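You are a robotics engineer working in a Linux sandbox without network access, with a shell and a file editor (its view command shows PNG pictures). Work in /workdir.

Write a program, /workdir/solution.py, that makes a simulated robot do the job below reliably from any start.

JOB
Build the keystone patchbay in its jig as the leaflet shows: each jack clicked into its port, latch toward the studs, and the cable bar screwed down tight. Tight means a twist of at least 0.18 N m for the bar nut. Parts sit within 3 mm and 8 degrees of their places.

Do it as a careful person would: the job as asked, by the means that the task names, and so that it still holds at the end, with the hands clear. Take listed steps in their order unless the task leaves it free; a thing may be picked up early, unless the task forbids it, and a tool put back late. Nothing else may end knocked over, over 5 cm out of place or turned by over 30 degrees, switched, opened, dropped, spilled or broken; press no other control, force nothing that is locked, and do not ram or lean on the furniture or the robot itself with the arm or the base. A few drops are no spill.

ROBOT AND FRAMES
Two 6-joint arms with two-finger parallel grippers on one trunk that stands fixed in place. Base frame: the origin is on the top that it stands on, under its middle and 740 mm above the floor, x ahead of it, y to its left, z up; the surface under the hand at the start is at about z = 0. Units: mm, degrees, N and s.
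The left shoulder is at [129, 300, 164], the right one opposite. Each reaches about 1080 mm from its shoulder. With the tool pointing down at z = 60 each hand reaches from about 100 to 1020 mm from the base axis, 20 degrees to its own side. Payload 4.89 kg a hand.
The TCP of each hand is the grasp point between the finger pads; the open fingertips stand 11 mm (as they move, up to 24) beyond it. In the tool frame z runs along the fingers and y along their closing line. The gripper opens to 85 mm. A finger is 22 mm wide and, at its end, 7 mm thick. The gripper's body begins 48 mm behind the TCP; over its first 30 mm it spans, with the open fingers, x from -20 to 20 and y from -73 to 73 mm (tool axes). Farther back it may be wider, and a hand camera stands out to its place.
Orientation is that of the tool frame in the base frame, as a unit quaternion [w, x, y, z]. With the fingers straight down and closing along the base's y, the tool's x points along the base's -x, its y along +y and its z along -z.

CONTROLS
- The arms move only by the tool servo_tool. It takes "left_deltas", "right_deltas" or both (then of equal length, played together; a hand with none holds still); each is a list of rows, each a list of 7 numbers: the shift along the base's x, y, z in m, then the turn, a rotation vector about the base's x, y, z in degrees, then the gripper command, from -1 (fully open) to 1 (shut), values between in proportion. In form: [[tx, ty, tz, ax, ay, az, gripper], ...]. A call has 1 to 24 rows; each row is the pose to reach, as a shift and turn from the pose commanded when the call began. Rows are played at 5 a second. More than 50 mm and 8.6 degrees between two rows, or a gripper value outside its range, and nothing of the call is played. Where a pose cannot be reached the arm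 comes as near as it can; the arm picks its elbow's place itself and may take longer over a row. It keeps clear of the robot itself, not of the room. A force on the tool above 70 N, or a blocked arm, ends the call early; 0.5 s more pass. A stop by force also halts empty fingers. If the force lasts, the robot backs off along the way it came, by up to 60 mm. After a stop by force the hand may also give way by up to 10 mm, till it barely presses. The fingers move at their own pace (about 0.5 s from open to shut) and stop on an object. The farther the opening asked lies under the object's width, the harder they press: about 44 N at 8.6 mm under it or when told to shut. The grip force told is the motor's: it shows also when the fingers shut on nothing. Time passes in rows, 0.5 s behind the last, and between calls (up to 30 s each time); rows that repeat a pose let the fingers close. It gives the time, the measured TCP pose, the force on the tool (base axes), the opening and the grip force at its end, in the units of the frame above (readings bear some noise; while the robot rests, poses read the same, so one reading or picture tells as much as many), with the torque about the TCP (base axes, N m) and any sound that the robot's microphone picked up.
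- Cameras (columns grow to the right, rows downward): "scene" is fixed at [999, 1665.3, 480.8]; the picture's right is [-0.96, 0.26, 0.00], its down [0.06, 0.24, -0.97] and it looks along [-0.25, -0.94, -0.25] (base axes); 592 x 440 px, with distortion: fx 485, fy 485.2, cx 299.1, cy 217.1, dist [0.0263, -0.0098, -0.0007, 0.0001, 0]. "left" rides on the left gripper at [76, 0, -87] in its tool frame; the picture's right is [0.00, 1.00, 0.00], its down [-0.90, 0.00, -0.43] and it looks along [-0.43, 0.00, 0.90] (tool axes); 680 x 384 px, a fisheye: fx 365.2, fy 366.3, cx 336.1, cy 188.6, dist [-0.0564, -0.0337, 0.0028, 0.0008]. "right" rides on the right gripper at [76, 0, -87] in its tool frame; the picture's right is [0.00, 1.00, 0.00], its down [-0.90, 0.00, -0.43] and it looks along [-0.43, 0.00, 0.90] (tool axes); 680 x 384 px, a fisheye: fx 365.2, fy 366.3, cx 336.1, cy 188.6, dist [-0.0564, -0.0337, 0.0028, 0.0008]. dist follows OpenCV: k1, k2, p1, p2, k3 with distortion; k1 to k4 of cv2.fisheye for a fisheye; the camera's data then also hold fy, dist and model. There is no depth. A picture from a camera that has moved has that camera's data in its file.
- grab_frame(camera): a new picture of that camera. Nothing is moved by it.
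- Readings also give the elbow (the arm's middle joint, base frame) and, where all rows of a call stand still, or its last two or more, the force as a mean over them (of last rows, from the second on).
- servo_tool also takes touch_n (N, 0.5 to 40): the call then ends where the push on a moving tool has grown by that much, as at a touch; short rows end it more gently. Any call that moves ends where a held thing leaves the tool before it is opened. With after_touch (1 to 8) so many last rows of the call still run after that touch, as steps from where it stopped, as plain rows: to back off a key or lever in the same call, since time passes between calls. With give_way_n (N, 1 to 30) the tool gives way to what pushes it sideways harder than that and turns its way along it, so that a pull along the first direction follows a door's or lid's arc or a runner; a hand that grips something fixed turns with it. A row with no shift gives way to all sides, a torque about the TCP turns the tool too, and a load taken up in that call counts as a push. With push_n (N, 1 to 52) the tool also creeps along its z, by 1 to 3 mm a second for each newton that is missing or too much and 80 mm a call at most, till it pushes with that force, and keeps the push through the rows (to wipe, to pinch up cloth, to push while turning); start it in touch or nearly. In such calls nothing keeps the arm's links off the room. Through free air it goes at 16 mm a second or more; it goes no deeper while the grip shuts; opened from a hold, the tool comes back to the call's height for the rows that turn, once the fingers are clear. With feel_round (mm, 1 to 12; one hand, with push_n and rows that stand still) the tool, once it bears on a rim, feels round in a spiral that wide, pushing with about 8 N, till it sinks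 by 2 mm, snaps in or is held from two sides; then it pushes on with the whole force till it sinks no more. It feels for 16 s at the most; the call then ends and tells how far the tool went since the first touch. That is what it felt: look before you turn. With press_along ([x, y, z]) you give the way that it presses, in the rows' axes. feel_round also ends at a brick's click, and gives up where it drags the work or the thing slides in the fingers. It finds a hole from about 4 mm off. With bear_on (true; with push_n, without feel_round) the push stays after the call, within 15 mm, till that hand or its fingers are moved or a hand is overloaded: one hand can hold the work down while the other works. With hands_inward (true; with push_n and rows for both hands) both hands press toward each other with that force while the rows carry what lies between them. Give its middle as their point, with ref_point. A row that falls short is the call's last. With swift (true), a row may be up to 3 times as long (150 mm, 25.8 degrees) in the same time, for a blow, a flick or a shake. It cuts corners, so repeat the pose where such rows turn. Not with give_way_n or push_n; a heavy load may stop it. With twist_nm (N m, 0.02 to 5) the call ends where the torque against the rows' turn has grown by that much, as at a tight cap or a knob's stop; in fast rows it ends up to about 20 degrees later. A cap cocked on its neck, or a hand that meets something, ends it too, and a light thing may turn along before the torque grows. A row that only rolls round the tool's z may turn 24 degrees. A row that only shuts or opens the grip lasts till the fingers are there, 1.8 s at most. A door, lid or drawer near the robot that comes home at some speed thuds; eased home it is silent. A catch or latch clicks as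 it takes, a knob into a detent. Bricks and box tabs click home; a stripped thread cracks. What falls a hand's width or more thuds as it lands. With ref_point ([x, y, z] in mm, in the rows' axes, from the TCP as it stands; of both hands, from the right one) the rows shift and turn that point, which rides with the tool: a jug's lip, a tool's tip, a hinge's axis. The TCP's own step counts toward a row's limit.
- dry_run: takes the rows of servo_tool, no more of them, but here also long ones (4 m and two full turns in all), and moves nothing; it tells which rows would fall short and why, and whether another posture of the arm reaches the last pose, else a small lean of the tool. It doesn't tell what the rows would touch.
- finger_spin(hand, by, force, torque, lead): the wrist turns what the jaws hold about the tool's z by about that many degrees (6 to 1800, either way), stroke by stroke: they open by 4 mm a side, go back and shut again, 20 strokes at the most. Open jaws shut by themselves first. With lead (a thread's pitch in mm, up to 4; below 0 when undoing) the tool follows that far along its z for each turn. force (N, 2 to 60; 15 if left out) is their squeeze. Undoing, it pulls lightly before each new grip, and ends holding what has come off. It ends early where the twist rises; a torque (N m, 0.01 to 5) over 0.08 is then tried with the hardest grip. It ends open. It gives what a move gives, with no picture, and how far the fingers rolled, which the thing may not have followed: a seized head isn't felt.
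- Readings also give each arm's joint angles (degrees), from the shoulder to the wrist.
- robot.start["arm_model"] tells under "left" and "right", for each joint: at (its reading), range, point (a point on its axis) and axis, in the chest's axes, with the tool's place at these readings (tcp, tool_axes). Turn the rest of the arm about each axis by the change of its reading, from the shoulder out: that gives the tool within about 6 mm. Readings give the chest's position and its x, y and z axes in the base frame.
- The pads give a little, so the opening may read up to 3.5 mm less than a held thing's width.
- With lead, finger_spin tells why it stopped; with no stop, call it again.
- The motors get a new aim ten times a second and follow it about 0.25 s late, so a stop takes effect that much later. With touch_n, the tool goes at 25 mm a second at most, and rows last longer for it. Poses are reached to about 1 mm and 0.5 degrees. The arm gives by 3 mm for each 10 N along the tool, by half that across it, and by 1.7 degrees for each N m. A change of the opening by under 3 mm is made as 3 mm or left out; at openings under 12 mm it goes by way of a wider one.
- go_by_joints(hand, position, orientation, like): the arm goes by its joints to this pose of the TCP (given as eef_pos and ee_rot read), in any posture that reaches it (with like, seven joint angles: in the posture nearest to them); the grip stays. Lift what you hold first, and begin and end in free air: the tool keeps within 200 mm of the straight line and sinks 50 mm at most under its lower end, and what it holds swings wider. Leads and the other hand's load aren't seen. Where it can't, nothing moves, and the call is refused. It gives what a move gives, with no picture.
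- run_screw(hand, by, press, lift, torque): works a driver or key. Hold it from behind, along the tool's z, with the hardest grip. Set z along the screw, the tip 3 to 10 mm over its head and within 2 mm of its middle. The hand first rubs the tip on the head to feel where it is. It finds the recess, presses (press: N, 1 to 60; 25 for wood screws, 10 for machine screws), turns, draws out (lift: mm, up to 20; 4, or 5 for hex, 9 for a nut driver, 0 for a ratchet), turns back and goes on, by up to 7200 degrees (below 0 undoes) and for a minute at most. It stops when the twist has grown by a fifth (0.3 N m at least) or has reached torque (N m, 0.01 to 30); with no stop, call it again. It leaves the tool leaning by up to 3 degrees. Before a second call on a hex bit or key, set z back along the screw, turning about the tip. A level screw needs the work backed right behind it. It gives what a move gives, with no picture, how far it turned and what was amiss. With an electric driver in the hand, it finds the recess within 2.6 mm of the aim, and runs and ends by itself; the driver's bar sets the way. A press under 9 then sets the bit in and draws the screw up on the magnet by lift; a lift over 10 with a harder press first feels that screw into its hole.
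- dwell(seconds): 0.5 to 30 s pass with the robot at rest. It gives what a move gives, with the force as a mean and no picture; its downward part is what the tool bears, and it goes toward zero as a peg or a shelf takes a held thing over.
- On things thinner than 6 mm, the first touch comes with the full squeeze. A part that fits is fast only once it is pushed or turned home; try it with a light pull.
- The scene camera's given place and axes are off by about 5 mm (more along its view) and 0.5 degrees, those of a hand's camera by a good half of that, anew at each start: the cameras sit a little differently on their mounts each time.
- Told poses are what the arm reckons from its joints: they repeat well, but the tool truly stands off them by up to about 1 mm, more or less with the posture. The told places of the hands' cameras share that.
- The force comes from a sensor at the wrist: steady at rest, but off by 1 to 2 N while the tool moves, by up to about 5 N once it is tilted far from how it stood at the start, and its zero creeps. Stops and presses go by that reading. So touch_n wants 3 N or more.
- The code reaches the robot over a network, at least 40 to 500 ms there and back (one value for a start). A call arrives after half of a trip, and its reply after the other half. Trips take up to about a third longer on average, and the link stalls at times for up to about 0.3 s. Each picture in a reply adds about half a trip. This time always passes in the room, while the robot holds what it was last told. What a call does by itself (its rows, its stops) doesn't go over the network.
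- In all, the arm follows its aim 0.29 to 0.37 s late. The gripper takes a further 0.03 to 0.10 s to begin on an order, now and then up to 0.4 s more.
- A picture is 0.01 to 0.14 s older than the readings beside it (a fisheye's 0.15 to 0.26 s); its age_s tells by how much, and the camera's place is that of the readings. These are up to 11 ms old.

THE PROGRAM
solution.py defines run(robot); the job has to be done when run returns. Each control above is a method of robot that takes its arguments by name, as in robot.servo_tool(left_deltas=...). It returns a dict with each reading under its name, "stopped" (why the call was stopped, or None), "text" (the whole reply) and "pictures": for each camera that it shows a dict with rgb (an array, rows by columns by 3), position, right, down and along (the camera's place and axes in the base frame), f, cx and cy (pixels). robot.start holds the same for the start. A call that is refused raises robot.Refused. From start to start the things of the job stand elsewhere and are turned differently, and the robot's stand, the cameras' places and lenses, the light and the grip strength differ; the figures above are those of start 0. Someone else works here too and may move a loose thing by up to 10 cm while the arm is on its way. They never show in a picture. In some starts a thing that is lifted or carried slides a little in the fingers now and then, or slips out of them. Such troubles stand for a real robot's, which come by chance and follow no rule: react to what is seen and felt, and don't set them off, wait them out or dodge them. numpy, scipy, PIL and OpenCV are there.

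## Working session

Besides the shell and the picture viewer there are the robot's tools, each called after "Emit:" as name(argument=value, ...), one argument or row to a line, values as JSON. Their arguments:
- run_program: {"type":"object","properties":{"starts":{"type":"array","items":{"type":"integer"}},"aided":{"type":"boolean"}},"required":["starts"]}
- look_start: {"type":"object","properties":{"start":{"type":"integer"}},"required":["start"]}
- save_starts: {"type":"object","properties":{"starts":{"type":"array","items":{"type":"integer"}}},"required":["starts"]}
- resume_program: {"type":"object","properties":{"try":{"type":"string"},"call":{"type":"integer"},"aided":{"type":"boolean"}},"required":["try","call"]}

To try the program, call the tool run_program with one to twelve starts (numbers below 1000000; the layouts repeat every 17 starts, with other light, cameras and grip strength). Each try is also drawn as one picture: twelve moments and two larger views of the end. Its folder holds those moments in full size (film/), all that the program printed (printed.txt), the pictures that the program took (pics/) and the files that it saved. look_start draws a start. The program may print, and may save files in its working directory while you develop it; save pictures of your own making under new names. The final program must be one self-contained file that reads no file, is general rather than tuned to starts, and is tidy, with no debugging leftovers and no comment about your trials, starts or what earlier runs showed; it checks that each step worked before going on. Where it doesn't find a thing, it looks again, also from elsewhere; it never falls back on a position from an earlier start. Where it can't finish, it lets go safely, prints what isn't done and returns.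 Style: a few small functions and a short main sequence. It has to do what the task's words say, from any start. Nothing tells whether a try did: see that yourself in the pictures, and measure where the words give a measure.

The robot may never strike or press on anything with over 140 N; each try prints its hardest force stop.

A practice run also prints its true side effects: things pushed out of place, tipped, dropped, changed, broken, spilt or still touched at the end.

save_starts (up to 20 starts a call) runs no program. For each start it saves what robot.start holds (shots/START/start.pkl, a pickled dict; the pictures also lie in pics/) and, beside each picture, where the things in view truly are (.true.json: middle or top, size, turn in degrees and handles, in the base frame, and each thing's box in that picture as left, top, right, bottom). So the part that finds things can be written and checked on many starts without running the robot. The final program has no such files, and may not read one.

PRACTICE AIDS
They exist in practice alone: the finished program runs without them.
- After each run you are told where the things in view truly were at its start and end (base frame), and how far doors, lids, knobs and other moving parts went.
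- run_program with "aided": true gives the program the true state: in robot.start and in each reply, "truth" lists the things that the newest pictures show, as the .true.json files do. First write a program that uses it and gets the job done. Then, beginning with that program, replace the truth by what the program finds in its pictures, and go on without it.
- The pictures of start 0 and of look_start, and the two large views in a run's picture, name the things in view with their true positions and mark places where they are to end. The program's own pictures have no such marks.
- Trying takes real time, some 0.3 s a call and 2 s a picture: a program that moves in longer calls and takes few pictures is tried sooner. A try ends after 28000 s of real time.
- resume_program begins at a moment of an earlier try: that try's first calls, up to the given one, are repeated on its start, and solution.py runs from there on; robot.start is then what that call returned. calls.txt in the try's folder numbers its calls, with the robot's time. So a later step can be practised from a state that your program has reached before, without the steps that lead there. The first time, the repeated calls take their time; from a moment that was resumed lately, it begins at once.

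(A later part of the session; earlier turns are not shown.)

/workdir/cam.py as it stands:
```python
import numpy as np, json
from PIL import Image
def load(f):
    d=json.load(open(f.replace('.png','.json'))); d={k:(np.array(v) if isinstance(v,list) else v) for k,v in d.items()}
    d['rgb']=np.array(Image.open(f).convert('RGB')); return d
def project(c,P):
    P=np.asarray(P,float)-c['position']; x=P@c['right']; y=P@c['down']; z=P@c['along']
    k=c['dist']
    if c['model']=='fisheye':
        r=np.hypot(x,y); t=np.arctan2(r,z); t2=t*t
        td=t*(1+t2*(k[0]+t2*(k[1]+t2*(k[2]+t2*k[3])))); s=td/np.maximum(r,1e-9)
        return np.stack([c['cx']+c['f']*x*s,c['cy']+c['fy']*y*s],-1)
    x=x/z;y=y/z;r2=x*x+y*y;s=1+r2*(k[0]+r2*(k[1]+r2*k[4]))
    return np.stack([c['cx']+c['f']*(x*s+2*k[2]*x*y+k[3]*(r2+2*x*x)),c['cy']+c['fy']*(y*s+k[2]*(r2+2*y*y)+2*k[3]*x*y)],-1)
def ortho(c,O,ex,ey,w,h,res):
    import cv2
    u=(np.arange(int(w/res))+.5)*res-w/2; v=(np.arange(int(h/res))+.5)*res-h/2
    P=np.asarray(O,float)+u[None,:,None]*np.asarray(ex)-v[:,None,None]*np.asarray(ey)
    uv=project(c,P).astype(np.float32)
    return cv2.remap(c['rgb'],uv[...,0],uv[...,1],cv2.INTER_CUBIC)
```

View /workdir/v/a.png

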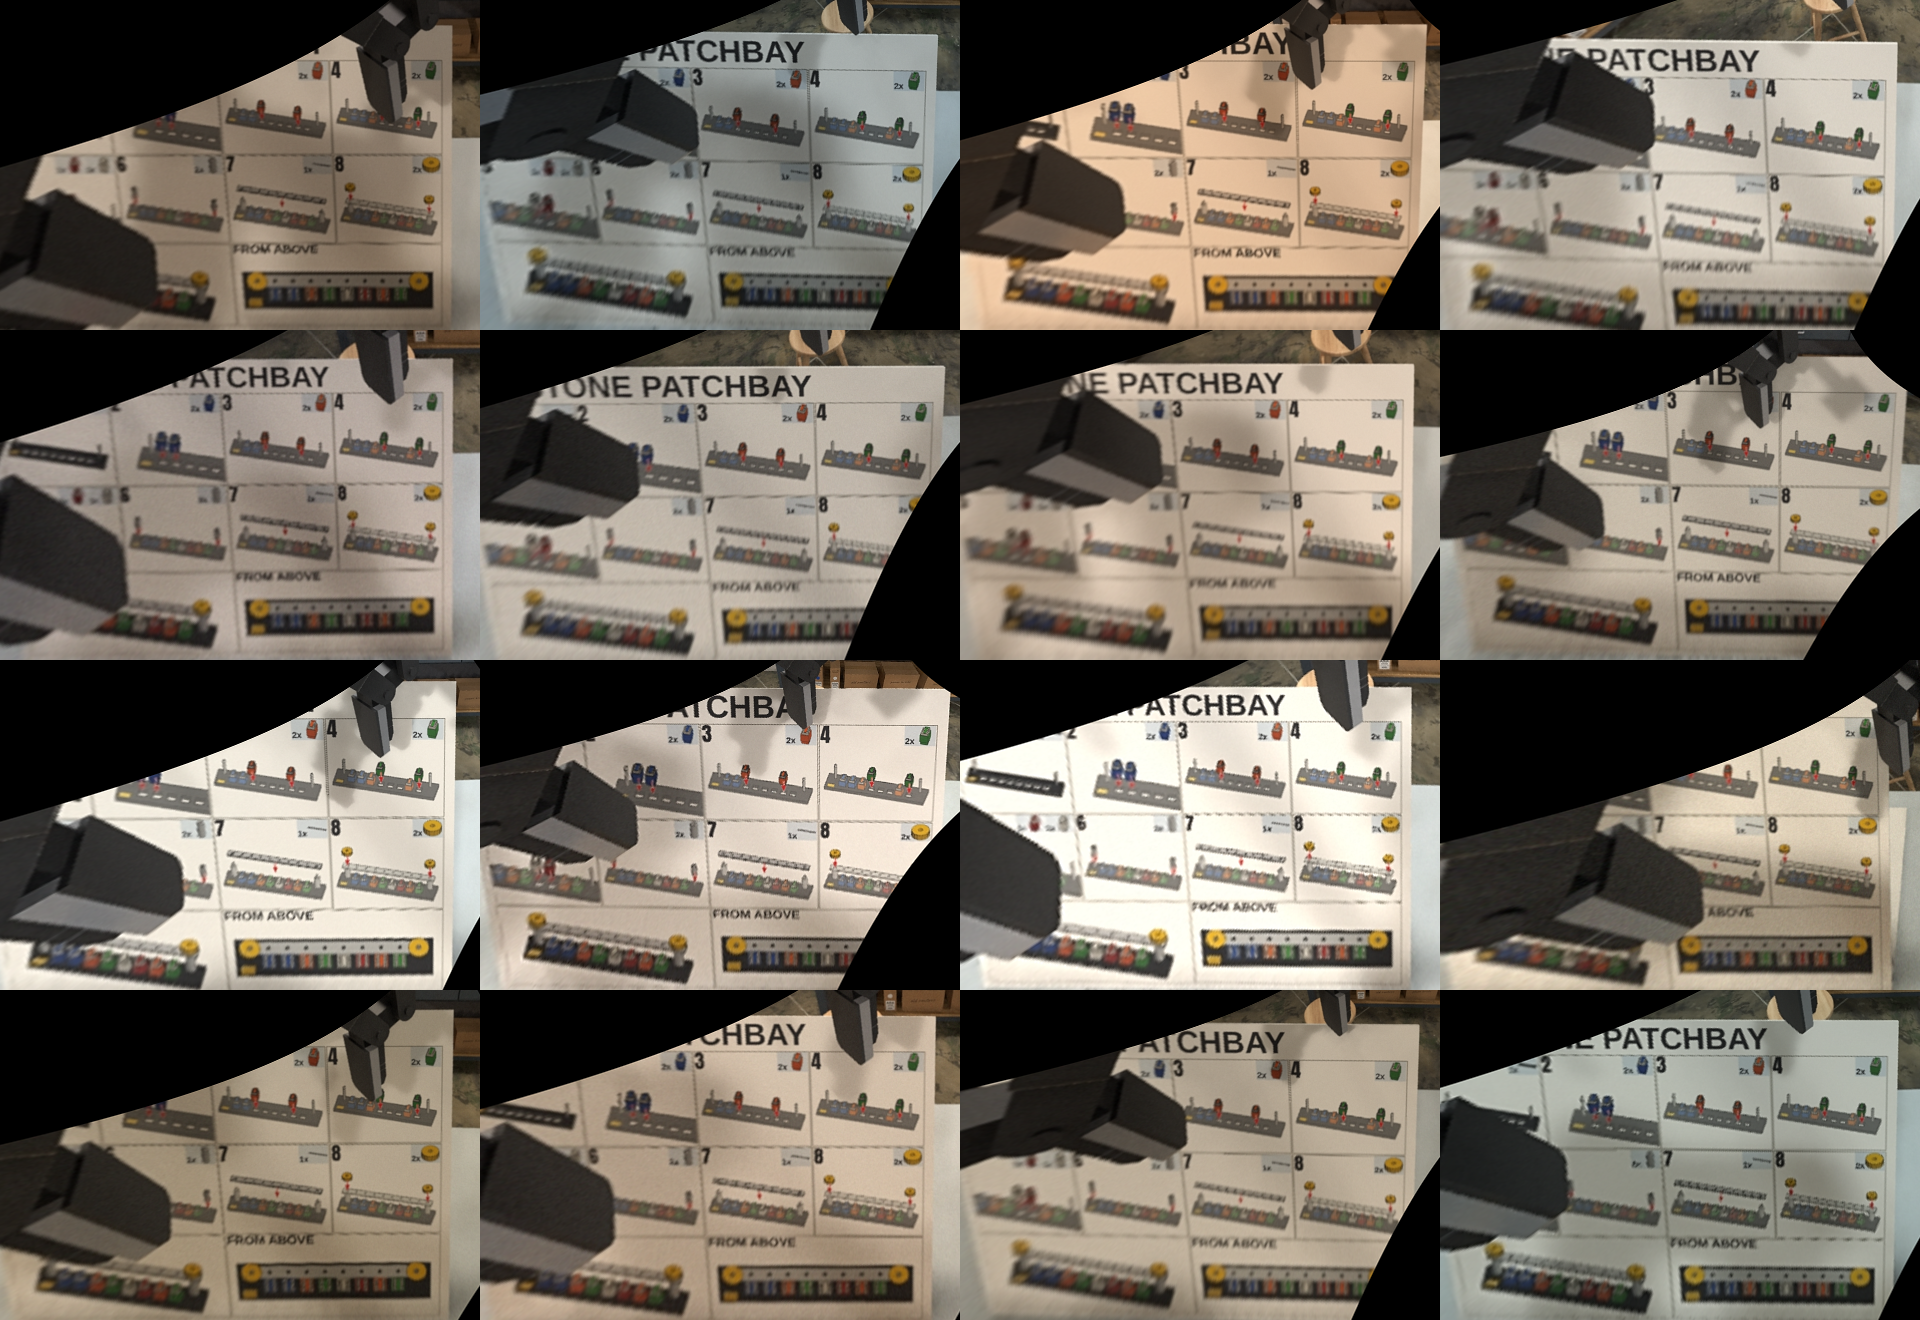

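```bash
cd /workdir; cat > ex_head.py <<'E'
import numpy as np, pickle, time
from scipy.spatial.transform import Rotation as Rot
np.set_printoptions(suppress=True,precision=2,linewidth=200)
def quat2R(q): return Rot.from_quat([q[1],q[2],q[3],q[0]]).as_matrix()
def R2quat(R):
    q=Rot.from_matrix(R).as_quat(); return [q[3],q[0],q[1],q[2]]
class Arm:
    def __init__(s,robot,name):
        s.r=robot; s.n=name; s.last=robot.start
        s.p=np.array(robot.start[name+'_eef_pos']); s.R=quat2R(robot.start[name+'_ee_rot']); s.g=-1
    def move(s,p,R=None,g=None,step=40,**kw):
        R=s.R if R is None else R; g=s.g if g is None else g
        p=np.array(p,float)
        while True:
            d=p-s.p; rv=Rot.from_matrix(R@s.R.T).as_rotvec(degrees=True)
            n=int(max(1,np.ceil(np.linalg.norm(d)/step),np.ceil(np.linalg.norm(rv)/8)))
            m=min(n,22)
            rows=[[*(d*(i+1)/n/1000),*(rv*(i+1)/n),g] for i in range(m)]
            rows+=[rows[-1]]*2
            s.last=s.r.servo_tool(**{s.n+'_deltas':rows},**kw)
            s.p=s.p+d*m/n; s.R=Rot.from_rotvec(rv*m/n,degrees=True).as_matrix()@s.R; s.g=g
            L=s.last
            print(s.n,'t',L['time_s'],'want',s.p.round(1),'got',L[s.n+'_eef_pos'],'F',L[s.n+'_wrist_force'],'gap',L[s.n+'_finger_gap'],L[s.n+'_grip_force'],L[s.n+'_joint angles'],L['stopped'])
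            if s.last['stopped']:
                s.p=np.array(s.last[s.n+'_eef_pos']); s.R=quat2R(s.last[s.n+'_ee_rot']); return s.last
            if m==n: return s.last
    def snap(s,tag):
        r=s.r.grab_frame(camera=s.n)
        pickle.dump(r,open(f'{tag}.pkl','wb')); return r
def down(yaw,tilt=0):
    R0=np.diag([-1.,1,-1])
    return Rot.from_euler('z',yaw,degrees=True).as_matrix()@Rot.from_euler('y',-tilt,degrees=True).as_matrix()@R0
CAM=np.array([76,0,-87.]); AL=np.array([-.43,0,.903])
ex=np.array([-.7071,-.7071,0]); ey=np.array([.7071,-.7071,0]); ez=np.array([0,0,1.])
E
cat ex_head.py > solution.py; cat >> solution.py <<'E'
def run(robot):
    L=Arm(robot,'left'); Rr=Arm(robot,'right')
    Rr.move(Rr.p+[0,0,80]); Rr.move([400,-250,360])
    r=robot.dry_run(left_deltas=[[-0.33,-0.22,-0.25,0,0,0,-1]]); print(r)
    r=robot.dry_run(left_deltas=[[-0.33,-0.22,0,0,0,0,-1],[-0.33,-0.32,0,0,0,0,-1],[-0.38,-0.45,-0.2,0,0,0,-1]]); print(r)
    r=robot.dry_run(left_deltas=[[0.1,0,0,0,0,0,-1]]); print(r)
    k=0
    def look(T,yaw,tilt,dist):
        nonlocal k
        R=down(yaw,tilt); cam=np.array(T)-R@AL*dist; p=cam-R@CAM
        if p[2]<62: cam=cam+(62-p[2])*(-R@AL)/(-R@AL)[2]; p=cam-R@CAM
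        L.move(p,R); L.snap(f'v{k:02d}'); k+=1
    J=[372,555,17]
    for yaw in (90,45,0,-45,-90,-135):
        look(J,yaw,-25,120); look(J,yaw,20,120)
    L.move(L.p+[0,0,80])
    J=[583,533,17]
    for yaw in (-135,-90,-45,0,45,90):
        look(J,yaw,-25,120); look(J,yaw,20,120)
    L.move(L.p+[0,0,80])
    look([293,158,16],-45,20,130);look([293,158,16],-45,-25,130);look([293,158,16],-90,35,150)
    L.move(L.p+[0,0,80])
    P=np.array([298,376,16])
    look(P-ex*100,0,-25,150);look(P-ex*100,45,25,170);look(P-ex*40,-135,35,200); look(P+ex*100,-90,0,150)
    L.move(L.p+[0,0,80])
    look([0,0,50],-135,10,400)
    look([0,0,150],-135,40,400)
E
```

```text
(no output)
```

Emit:
run_program(
  starts=[0],
  aided=true,
)

```text
start 0: the program ran to its end; ended at 99 s after 76 calls; force stops 0; side effects: none; picture: runs/003_start0/film.png
truly, at the start (base frame, mm): spacer tube middle [469.0, 469.0, 25.0], turned -79.0 degrees; spacer tube middle [534.0, 310.0, 25.0], turned -91.0 degrees; cable bar middle [390.0, 284.0, 23.0], turned -135.0 degrees; panel jack middle [372.0, 555.0, 17.0], turned -169.0 degrees; panel jack middle [488.0, 252.0, 17.0], turned 98.0 degrees; panel jack middle [583.0, 533.0, 17.0], turned -146.0 degrees; panel jack middle [219.0, 56.0, 17.0], turned 55.0 degrees; panel jack middle [499.0, 678.0, 9.0], turned 4.0 degrees; panel jack middle [529.0, 639.0, 13.0], turned 45.0 degrees; panel jack middle [163.0, 263.0, 17.0], turned -110.0 degrees; panel jack middle [120.0, 207.0, 18.0], turned -83.0 degrees; bar nut middle [293.0, 158.0, 16.0], turned -115.0 degrees; bar nut middle [61.0, 75.0, 8.0], turned -117.0 degrees; patchbay leaflet middle [535.0, 99.0, 133.0], turned -136.0 degrees; keystone panel middle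 [298.0, 376.0, 35.0], turned -135.0 degrees; patchbay kit board middle [348.0, 327.0, 10.0], turned -135.0 degrees
truly, at the end (base frame, mm): spacer tube middle [469.0, 469.0, 25.0], turned -79.0 degrees; spacer tube middle [534.0, 310.0, 25.0], turned -91.0 degrees; cable bar middle [390.0, 284.0, 23.0], turned -135.0 degrees; panel jack middle [372.0, 555.0, 17.0], turned -169.0 degrees; panel jack middle [488.0, 252.0, 17.0], turned 98.0 degrees; panel jack middle [583.0, 533.0, 17.0], turned -146.0 degrees; panel jack middle [219.0, 56.0, 17.0], turned 55.0 degrees; panel jack middle [499.0, 678.0, 9.0], turned 4.0 degrees; panel jack middle [529.0, 639.0, 13.0], turned 45.0 degrees; panel jack middle [163.0, 263.0, 17.0], turned -110.0 degrees; panel jack middle [120.0, 207.0, 18.0], turned -83.0 degrees; bar nut middle [293.0, 158.0, 16.0], turned -115.0 degrees; bar nut middle [61.0, 75.0, 8.0], turned -117.0 degrees; keystone panel middle [298.0, 376.0, 35.0], turned -135.0 degrees; patchbay kit board middle [348.0, 327.0, 10.0], turned -135.0 degrees; patchbay leaflet middle [535.0, 99.0, 133.0], turned -136.0 degrees
5, 0.0, 133.3, 172.0, 75.4, -23.2] None
left t 60.1 want [604.8 554.8  62. ] got [608.0, 558.5, 62.5] F [0.6, -0.5, 1.1] gap 85.2 0.1 [-29.8, 27.5, 0.0, 96.4, 106.4, 85.8, 22.2] None
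left t 62.5 want [582.1 532.1  62. ] got [585.1, 536.0, 61.8] F [0.1, 0.8, 0.4] gap 85.2 0.1 [-22.3, 18.0, 0.0, 130.1, 173.1, 100.1, 28.1] None
left t 65.3 want [583.  563.9  62. ] got [586.0, 568.2, 62.5] F [1.2, -0.5, 0.1] gap 85.2 0.0 [-36.6, 21.2, 0.0, 108.2, 118.5, 75.6, 59.6] None
left t 67.7 want [583.  531.8  62. ] got [585.9, 535.0, 62.2] F [-1.1, 1.5, 0.3] gap 85.2 0.1 [-15.3, 21.1, 0.0, 117.8, 146.2, 116.0, 80.6] None
left t 69.2 want [583.  531.8 142. ] got [585.9, 535.5, 142.4] F [-0.1, 1.1, 0.4] gap 85.2 0.2 [-15.3, 13.0, 0.0, 113.5, 133.9, 116.0, 80.6] None
left t 72.6 want [291.4 159.6  62. ] got [372.1, 263.2, 83.7] F [0.2, 0.2, 0.4] gap 85.2 0.0 [1.8, -14.4, 0.0, 159.5, 172.0, 86.9, 1.1] None
left t 75.0 want [314.8 136.2  62. ] got [395.8, 239.3, 83.9] F [-0.4, 0.8, 0.2] gap 85.2 0.0 [22.5, 6.5, 0.0, 125.4, 116.9, 113.1, 17.8] None
left t 78.2 want [293.  176.4  62.3] got [374.0, 279.3, 84.3] F [1.4, -0.9, -0.1] gap 85.2 0.1 [-32.5, -23.9, 0.0, 157.6, 127.3, 50.6, -78.9] None
left t 79.7 want [293.  176.4 142.3] got [374.0, 279.3, 163.8] F [1.1, -0.8, -0.5] gap 85.2 0.0 [-32.5, -36.7, 0.0, 148.2, 105.1, 50.7, -78.9] None
left t 83.6 want [399.6 446.7  62. ] got [480.3, 549.9, 83.9] F [-0.1, 0.2, 0.8] gap 85.2 0.1 [-22.3, 13.5, 0.0, 116.5, 115.0, 112.9, 18.1] None
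left t 86.5 want [350.7 428.7  77.5] got [431.4, 531.6, 99.3] F [-0.4, 0.7, 0.2] gap 85.2 0.1 [-21.5, -1.8, 0.0, 145.2, 162.4, 114.9, 63.6] None
left t 90.3 want [369.2 447.2  86.5] got [443.5, 545.0, 105.1] F [1.2, -1.1, 1.6] gap 85.2 0.1 [-29.4, 18.1, 0.0, 105.2, 85.7, 103.1, 175.6] None
left t 91.2 want [370.  448.   86.9] got [442.3, 546.0, 105.1] F [1.4, -0.6, 1.1] gap 85.2 0.0 [-29.8, 17.8, 0.0, 105.5, 86.1, 102.8, 175.4] None
left t 92.3 want [227.3 293.8  64.5] got [440.0, 544.8, 105.2] F [0.7, -0.1, 1.6] gap 85.2 0.0 [-30.0, 17.2, 0.0, 106.2, 86.6, 102.4, 175.3] None
left t 93.9 want [227.3 293.8 144.5] got [440.1, 544.8, 184.9] F [1.0, -0.7, 1.3] gap 85.2 0.1 [-30.0, 12.1, 0.0, 99.7, 75.0, 102.4, 175.3] None
left t 96.6 want [100.5 100.5 303.4] got [312.5, 351.9, 343.2] F [0.7, 0.1, 1.1] gap 85.2 0.0 [-0.3, -9.6, 0.0, 99.0, 50.4, 105.5, 158.0] None
left t 98.5 want [176.6 176.6 298.3] got [389.0, 427.3, 338.3] F [1.3, 0.0, 2.5] gap 85.2 0.1 [-14.8, 9.8, 0.0, 85.0, 37.8, 103.6, 134.1] None
```

```bash
cd /workdir; cut -c1-600 runs/003_start0/printed.txt | head -42
```

```text
right t 1.5 want [383.7  59.  361.6] got [384.0, 59.1, 361.5] F [-0.4, -0.2, -0.3] gap 85.2 0.0 [42.5, 9.6, 0.0, 77.4, 87.1, 90.0, 42.5] None
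right t 4.2 want [ 400. -250.  360.] got [399.9, -249.9, 359.5] F [-0.1, 0.2, 0.1] gap 85.2 0.1 [5.9, -18.5, 0.0, 103.5, 85.0, 89.9, 5.9] None
{'stopped': None, 'text': "left hand would fall short: row 1 (row 1: the arm would meet the robot's body; short by 231.0 mm and 0.0 degrees; no clear posture reaches the last pose from here; it does with the tool turned by [11.0, 11.0, 0.0] degrees about the base axes)", 'left hand would fall short': "row 1 (row 1: the arm would meet the robot's body; short by 231.0 mm and 0.0 degrees; no clear posture reaches the last pose from here; it does with the tool turned by [11.0, 11.0, 0.0] degrees about the base axes)", 'truth': [{'name': 'spacer tube', 'centre': [469.0, 469.0, 25.0], 'size': [14.0,
{'stopped': None, 'text': "left hand would fall short: row 3 (row 3: the arm would meet the robot's body; short by 81.0 mm and 0.0 degrees; no clear posture reaches the last pose from here; it does with the tool turned by [-21.0, 21.0, 0.0] degrees about the base axes)", 'left hand would fall short': "row 3 (row 3: the arm would meet the robot's body; short by 81.0 mm and 0.0 degrees; no clear posture reaches the last pose from here; it does with the tool turned by [-21.0, 21.0, 0.0] degrees about the base axes)", 'truth': [{'name': 'spacer tube', 'centre': [469.0, 469.0, 25.0], 'size': [14.0,
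{'stopped': None, 'text': 'every row is in reach', 'every row is in reach': '', 'truth': [{'name': 'spacer tube', 'centre': [469.0, 469.0, 25.0], 'size': [14.0, 14.0, 34.0], 'yaw': -79.0, 'tilt': 0, 'foot_top_z': [8.0, 42.0]}, {'name': 'spacer tube', 'centre': [534.0, 310.0, 25.0], 'size': [14.0, 14.0, 34.0], 'yaw': -91.0, 'tilt': 0, 'foot_top_z': [8.0, 42.0]}, {'name': 'cable bar', 'centre': [390.0, 284.0, 23.0], 'size': [240.0, 18.0, 5.0], 'yaw': -135.0, 'tilt': 0, 'foot_top_z': [20.0, 25.0]}, {'name': 'panel jack', 'centre': [372.0, 555.0, 17.0], 'size': [17.0, 25.0, 32.0], 'yaw': -169.0, '
left t 7.8 want [372.  585.9  62. ] got [371.6, 585.8, 61.8] F [1.0, -0.4, 0.6] gap 85.2 0.0 [-59.6, 1.6, 0.0, 131.9, 111.6, 77.8, 27.9] None
left t 10.2 want [372.  553.8  62. ] got [372.0, 553.7, 62.1] F [-0.8, 0.9, 0.2] gap 85.2 0.1 [-34.2, -5.5, 0.0, 149.7, 155.8, 106.6, 54.0] None
left t 13.0 want [393.8 576.8  62. ] got [394.2, 577.1, 62.4] F [0.9, -1.0, 1.0] gap 85.2 0.1 [-46.2, 8.5, 0.0, 123.1, 106.6, 90.3, -1.1] None
left t 15.4 want [371.1 554.1  62. ] got [371.0, 553.6, 62.1] F [0.1, 0.8, 0.1] gap 85.2 0.0 [-47.1, -11.7, 0.0, 157.8, 166.3, 89.4, -1.8] None
left t 18.2 want [402.9 555.   62. ] got [402.4, 554.8, 62.1] F [0.9, -0.5, 1.7] gap 85.2 0.0 [-33.7, 8.6, 0.0, 124.2, 111.7, 103.4, -31.2] None
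left t 20.5 want [370.8 555.   62. ] got [370.4, 555.5, 62.0] F [0.7, 1.2, -1.0] gap 85.2 0.0 [-61.3, -17.0, 0.0, 156.6, 149.5, 72.4, -59.6] None
left t 23.3 want [393.8 533.2  62. ] got [393.4, 533.6, 62.0] F [-0.4, 1.1, 0.6] gap 85.2 0.1 [-24.9, 3.3, 0.0, 134.7, 128.8, 113.4, -68.1] None
left t 25.6 want [371.1 555.9  62. ] got [370.5, 556.0, 62.4] F [0.6, -0.1, 0.1] gap 85.2 0.1 [-62.7, -11.6, 0.0, 147.1, 129.3, 70.9, -108.6] None
left t 28.4 want [372.  524.1  62. ] got [371.6, 523.8, 62.6] F [-0.1, 2.1, 0.2] gap 85.2 0.0 [-25.7, -4.7, 0.0, 150.8, 157.4, 112.5, -117.7] None
left t 30.8 want [372.  556.2  62. ] got [371.5, 556.1, 62.8] F [0.9, 0.3, 0.4] gap 85.2 0.1 [-55.7, -3.3, 0.0, 136.7, 116.7, 78.8, -147.3] None
left t 33.1 want [350.2 533.2  62. ] got [353.3, 537.4, 62.5] F [0.4, 1.4, 0.2] gap 85.2 0.0 [-47.6, -17.7, 0.0, 159.3, 159.6, 89.1, -174.8] None
left t 35.5 want [372.9 555.9  62. ] got [375.9, 559.7, 62.3] F [1.2, -0.6, 1.0] gap 85.2 0.1 [-46.4, 6.7, 0.0, 125.4, 105.0, 90.4, -173.6] None
left t 37.1 want [372.9 555.9 142. ] got [376.3, 558.9, 142.4] F [1.4, -0.6, 0.7] gap 85.2 0.2 [-46.3, -0.7, 0.0, 119.0, 91.2, 90.3, -173.5] None
left t 39.4 want [561.2 511.2  62. ] got [564.8, 514.9, 62.0] F [-0.3, 0.8, 0.5] gap 85.2 0.0 [-22.5, 13.9, 0.0, 129.0, 159.3, 96.8, -150.8] None
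left t 41.7 want [583.9 533.9  62. ] got [586.6, 537.3, 62.5] F [1.3, -0.2, 0.9] gap 85.2 0.0 [-30.1, 28.6, 0.0, 94.7, 97.1, 83.3, -159.0] None
left t 44.5 want [583.  502.1  62. ] got [586.1, 506.1, 62.2] F [0.1, 1.4, 0.5] gap 85.2 0.1 [-15.9, 18.8, 0.0, 117.5, 141.8, 107.4, -99.4] None
left t 46.9 want [583.  534.2  62. ] got [586.4, 538.1, 62.6] F [1.1, -0.3, -0.2] gap 85.2 0.0 [-36.9, 22.2, 0.0, 107.5, 112.6, 68.7, -122.7] None
left t 49.7 want [604.8 511.2  62. ] got [608.0, 515.1, 62.2] F [0.1, 0.2, 0.7] gap 85.2 0.1 [-16.8, 24.9, 0.0, 103.3, 119.9, 105.9, -53.1] None
left t 52.0 want [582.1 533.9  62. ] got [585.5, 538.0, 62.2] F [0.1, -0.1, 0.0] gap 85.2 0.0 [-39.5, 16.0, 0.0, 123.8, 142.5, 63.2, -76.4] None
left t 54.8 want [613.9 533.   62. ] got [617.2, 536.1, 62.5] F [0.2, -0.1, 1.2] gap 85.2 0.1 [-22.4, 28.8, 0.0, 94.5, 106.7, 97.0, -13.8] None
left t 57.3 want [581.8 533.   62. ] got [584.8, 536.6, 62.2] F [0.4, 0.8, 0.6] gap 85.2 0.2 [-33.8, 15.5, 0.0, 133.3, 172.0, 75.4, -23.2] None
left t 60.1 want [604.8 554.8  62. ] got [608.0, 558.5, 62.5] F [0.6, -0.5, 1.1] gap 85.2 0.1 [-29.8, 27.5, 0.0, 96.4, 106.4, 85.8, 22.2] None
left t 62.5 want [582.1 532.1  62. ] got [585.1, 536.0, 61.8] F [0.1, 0.8, 0.4] gap 85.2 0.1 [-22.3, 18.0, 0.0, 130.1, 173.1, 100.1, 28.1] None
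left t 65.3 want [583.  563.9  62. ] got [586.0, 568.2, 62.5] F [1.2, -0.5, 0.1] gap 85.2 0.0 [-36.6, 21.2, 0.0, 108.2, 118.5, 75.6, 59.6] None
left t 67.7 want [583.  531.8  62. ] got [585.9, 535.0, 62.2] F [-1.1, 1.5, 0.3] gap 85.2 0.1 [-15.3, 21.1, 0.0, 117.8, 146.2, 116.0, 80.6] None
left t 69.2 want [583.  531.8 142. ] got [585.9, 535.5, 142.4] F [-0.1, 1.1, 0.4] gap 85.2 0.2 [-15.3, 13.0, 0.0, 113.5, 133.9, 116.0, 80.6] None
left t 72.6 want [291.4 159.6  62. ] got [372.1, 263.2, 83.7] F [0.2, 0.2, 0.4] gap 85.2 0.0 [1.8, -14.4, 0.0, 159.5, 172.0, 86.9, 1.1] None
left t 75.0 want [314.8 136.2  62. ] got [395.8, 239.3, 83.9] F [-0.4, 0.8, 0.2] gap 85.2 0.0 [22.5, 6.5, 0.0, 125.4, 116.9, 113.1, 17.8] None
left t 78.2 want [293.  176.4  62.3] got [374.0, 279.3, 84.3] F [1.4, -0.9, -0.1] gap 85.2 0.1 [-32.5, -23.9, 0.0, 157.6, 127.3, 50.6, -78.9] None
left t 79.7 want [293.  176.4 142.3] got [374.0, 279.3, 163.8] F [1.1, -0.8, -0.5] gap 85.2 0.0 [-32.5, -36.7, 0.0, 148.2, 105.1, 50.7, -78.9] None
left t 83.6 want [399.6 446.7  62. ] got [480.3, 549.9, 83.9] F [-0.1, 0.2, 0.8] gap 85.2 0.1 [-22.3, 13.5, 0.0, 116.5, 115.0, 112.9, 18.1] None
left t 86.5 want [350.7 428.7  77.5] got [431.4, 531.6, 99.3] F [-0.4, 0.7, 0.2] gap 85.2 0.1 [-21.5, -1.8, 0.0, 145.2, 162.4, 114.9, 63.6] None
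left t 90.3 want [369.2 447.2  86.5] got [443.5, 545.0, 105.1] F [1.2, -1.1, 1.6] gap 85.2 0.1 [-29.4, 18.1, 0.0, 105.2, 85.7, 103.1, 175.6] None
left t 91.2 want [370.  448.   86.9] got [442.3, 546.0, 105.1] F [1.4, -0.6, 1.1] gap 85.2 0.0 [-29.8, 17.8, 0.0, 105.5, 86.1, 102.8, 175.4] None
left t 92.3 want [227.3 293.8  64.5] got [440.0, 544.8, 105.2] F [0.7, -0.1, 1.6] gap 85.2 0.0 [-30.0, 17.2, 0.0, 106.2, 86.6, 102.4, 175.3] None
left t 93.9 want [227.3 293.8 144.5] got [440.1, 544.8, 184.9] F [1.0, -0.7, 1.3] gap 85.2 0.1 [-30.0, 12.1, 0.0, 99.7, 75.0, 102.4, 175.3] None
left t 96.6 want [100.5 100.5 303.4] got [312.5, 351.9, 343.2] F [0.7, 0.1, 1.1] gap 85.2 0.0 [-0.3, -9.6, 0.0, 99.0, 50.4, 105.5, 158.0] None
```

```bash
cd /workdir; cat > crop1.py <<'E'
from cam import *
import pickle,cv2
W=Image.new('RGB',(6*320,4*320))
for i in range(24):
    c=pickle.load(open(f'runs/003_start0/v{i:02d}.pkl','rb'))['pictures']['left']
    J=[372,555,17] if i<12 else [583,533,17]
    d=np.array(J)-c['position']; d/=np.linalg.norm(d)
    r=c['right']-d*(d@c['right']); r/=np.linalg.norm(r); u=np.cross(r,d)
    W.paste(Image.fromarray(ortho(c,J,-r,-u,56,56,56/320)),((i%6)*320,(i//6)*320))
W.save('v/a.png')
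E
ls runs/003_start0; python3 crop1.py
```

```text
calls.txt
film
film.png
pics
printed.txt
solution.py
v00.pkl
v01.pkl
v02.pkl
v03.pkl
v04.pkl
v05.pkl
v06.pkl
v07.pkl
v08.pkl
v09.pkl
v10.pkl
v11.pkl
v12.pkl
v13.pkl
v14.pkl
v15.pkl
v16.pkl
v17.pkl
v18.pkl
v19.pkl
v20.pkl
v21.pkl
v22.pkl
v23.pkl
v24.pkl
v25.pkl
v26.pkl
v27.pkl
v28.pkl
v29.pkl
v30.pkl
v31.pkl
v32.pkl
```

View /workdir/v/a.png

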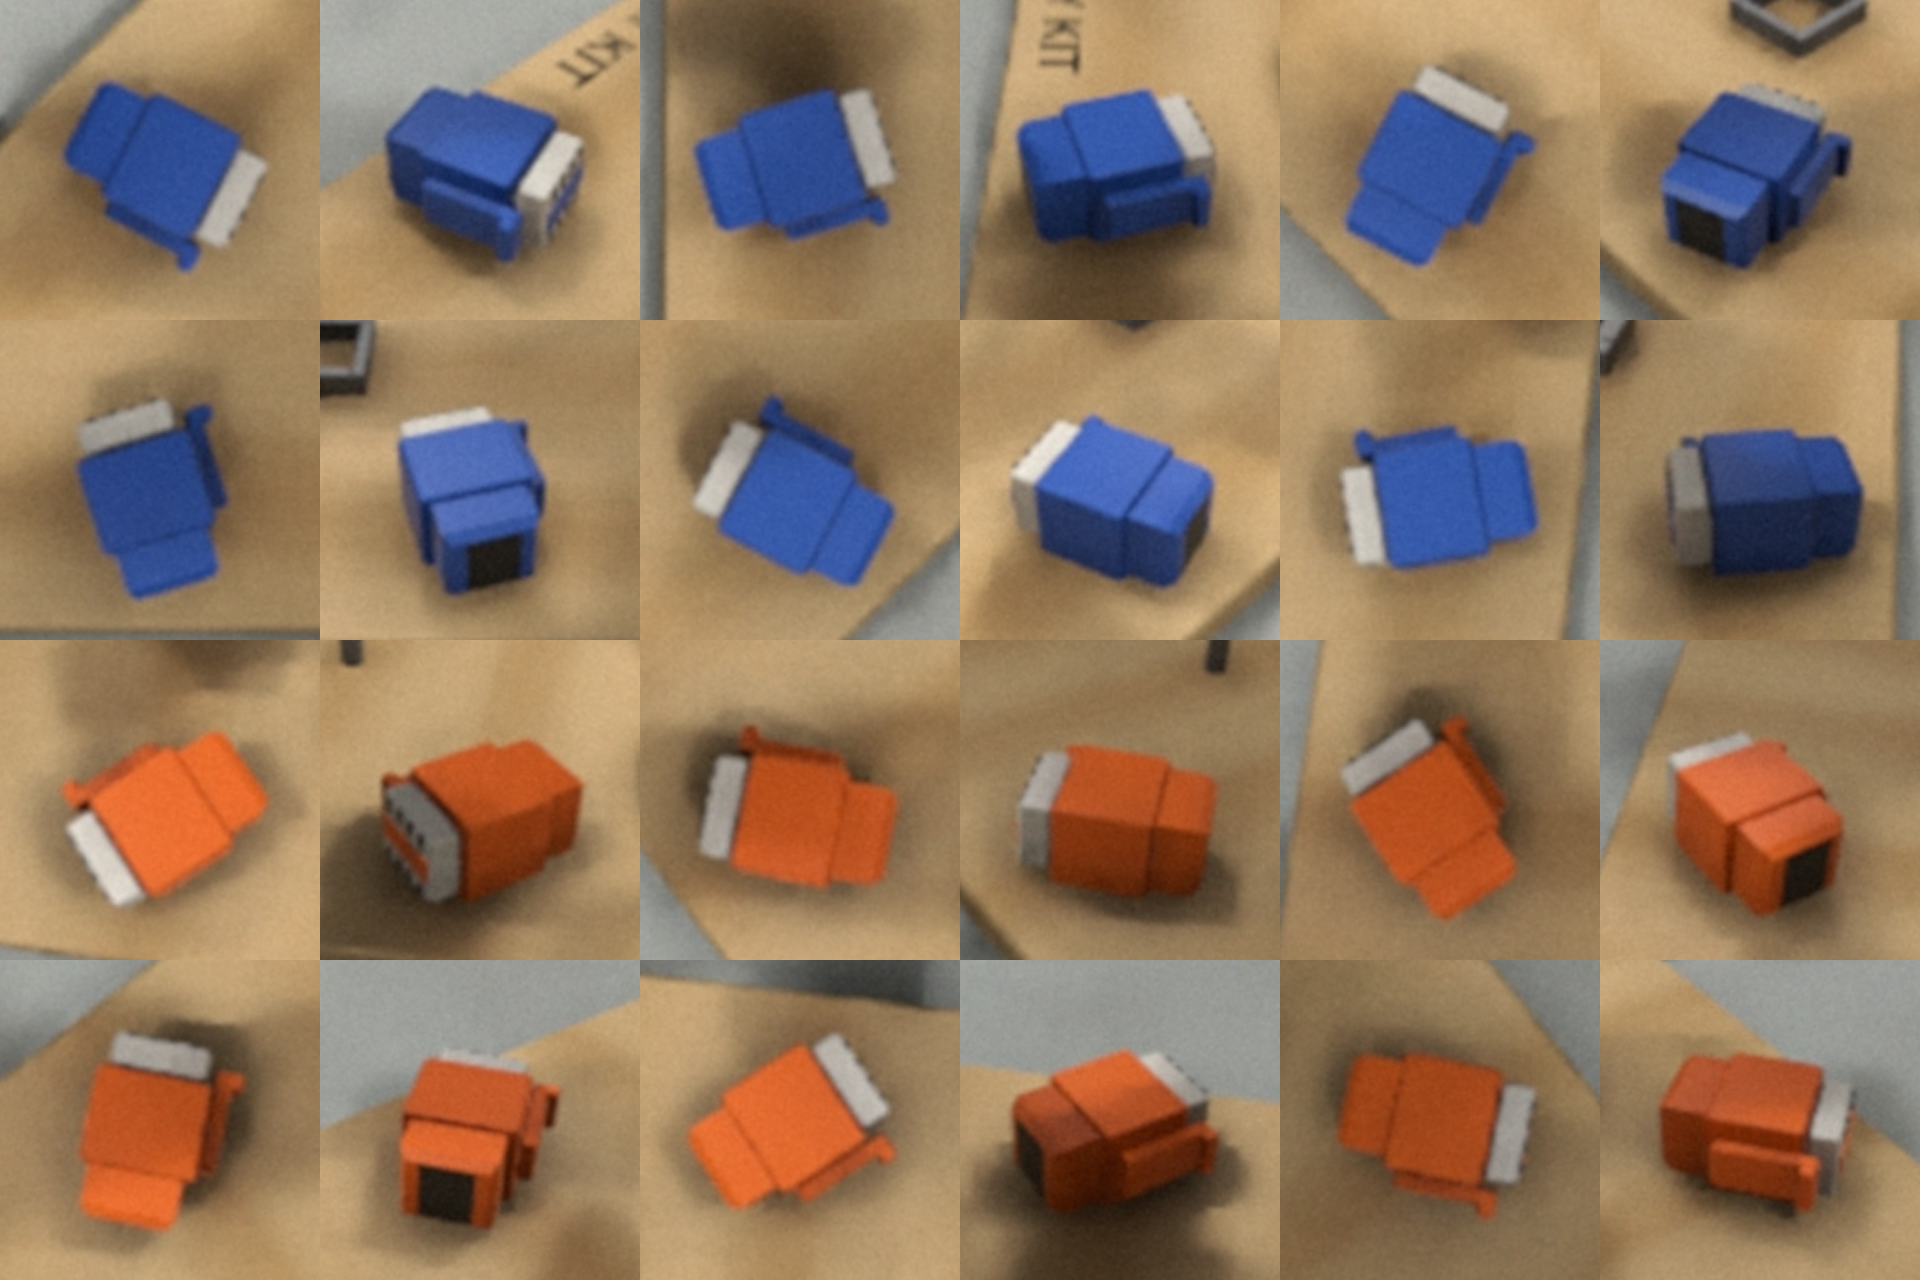

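```bash
cd /workdir; python3 -c "
import pickle
from PIL import Image
W=Image.new('RGB',(2*952,3*538))
for k,i in enumerate([24,26,27,28,29,31]):
    c=pickle.load(open(f'runs/003_start0/v{i:02d}.pkl','rb'))['pictures']['left']
    W.paste(Image.fromarray(c['rgb']).resize((952,538),Image.LANCZOS).rotate(180),((k%2)*952,(k//2)*538))
W.save('v/a.png')
"
```

```text
(no output)
```

View /workdir/v/a.png

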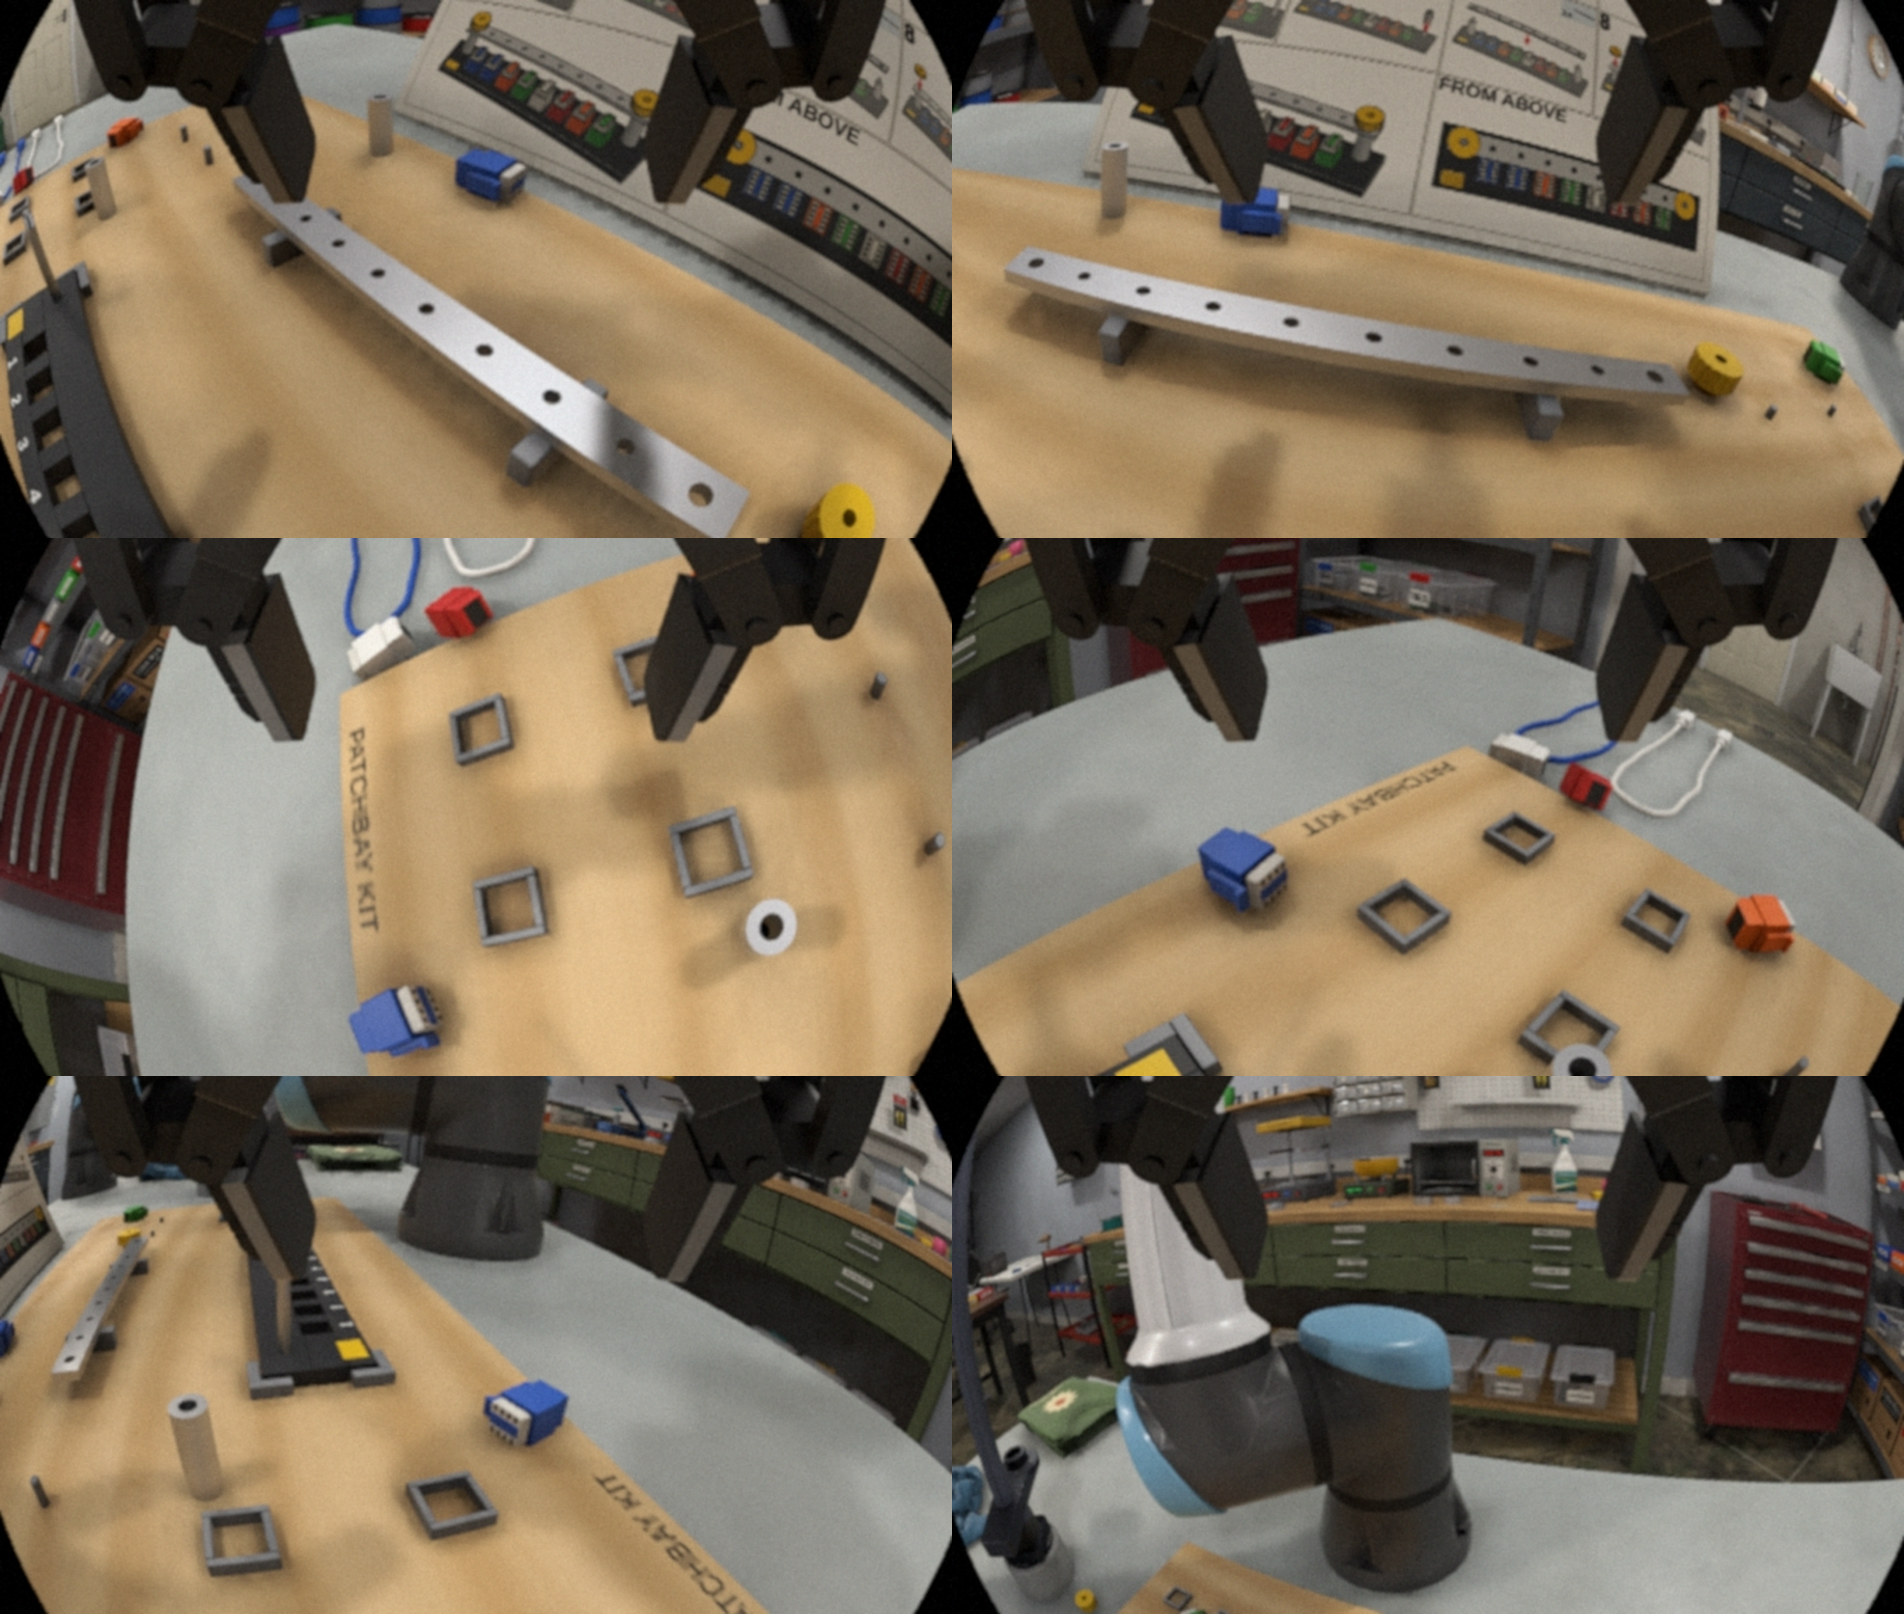

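Emit:
look_start(
  start=8,
)

```text
time_s: 0.0
left_eef_pos: [300.3, 773.8, 326.5]
left_ee_rot: [0.001, -0.001, 1.0, 0.0]
left_wrist_force: [0.0, 0.0, 0.0]
left_wrist_torque: [0.0, 0.0, 0.0]
left_finger_gap: 85.2
left_grip_force: 0.0
left_joint angles: [-74.1, -11.7, 0.0, 103.4, 91.8, 89.9, -74.1]
left_elbow: [42.9, 336.2, 580.0]
right_eef_pos: [466.2, 87.5, 256.1]
right_ee_rot: [0.0, 0.0, 1.0, 0.0]
right_wrist_force: [0.0, 0.0, 0.0]
right_wrist_torque: [0.0, 0.0, 0.0]
right_finger_gap: 85.2
right_grip_force: 0.0
right_joint angles: [39.4, 20.6, 0.0, 78.8, 99.4, 90.0, 39.5]
right_elbow: [171.1, -320.0, 562.2]
chest position: [-0.2, -0.0, 164.0]
chest axes: [[1.0, 0.0, 0.0], [0.0, 1.0, 0.0], [0.0, 0.0, 1.0]]
head pan, tilt: [23.8, 57.1]
pictures: runs/004_start8/pics/000_scene.png, runs/004_start8/pics/000_right.png, runs/004_start8/pics/000_left.png
```

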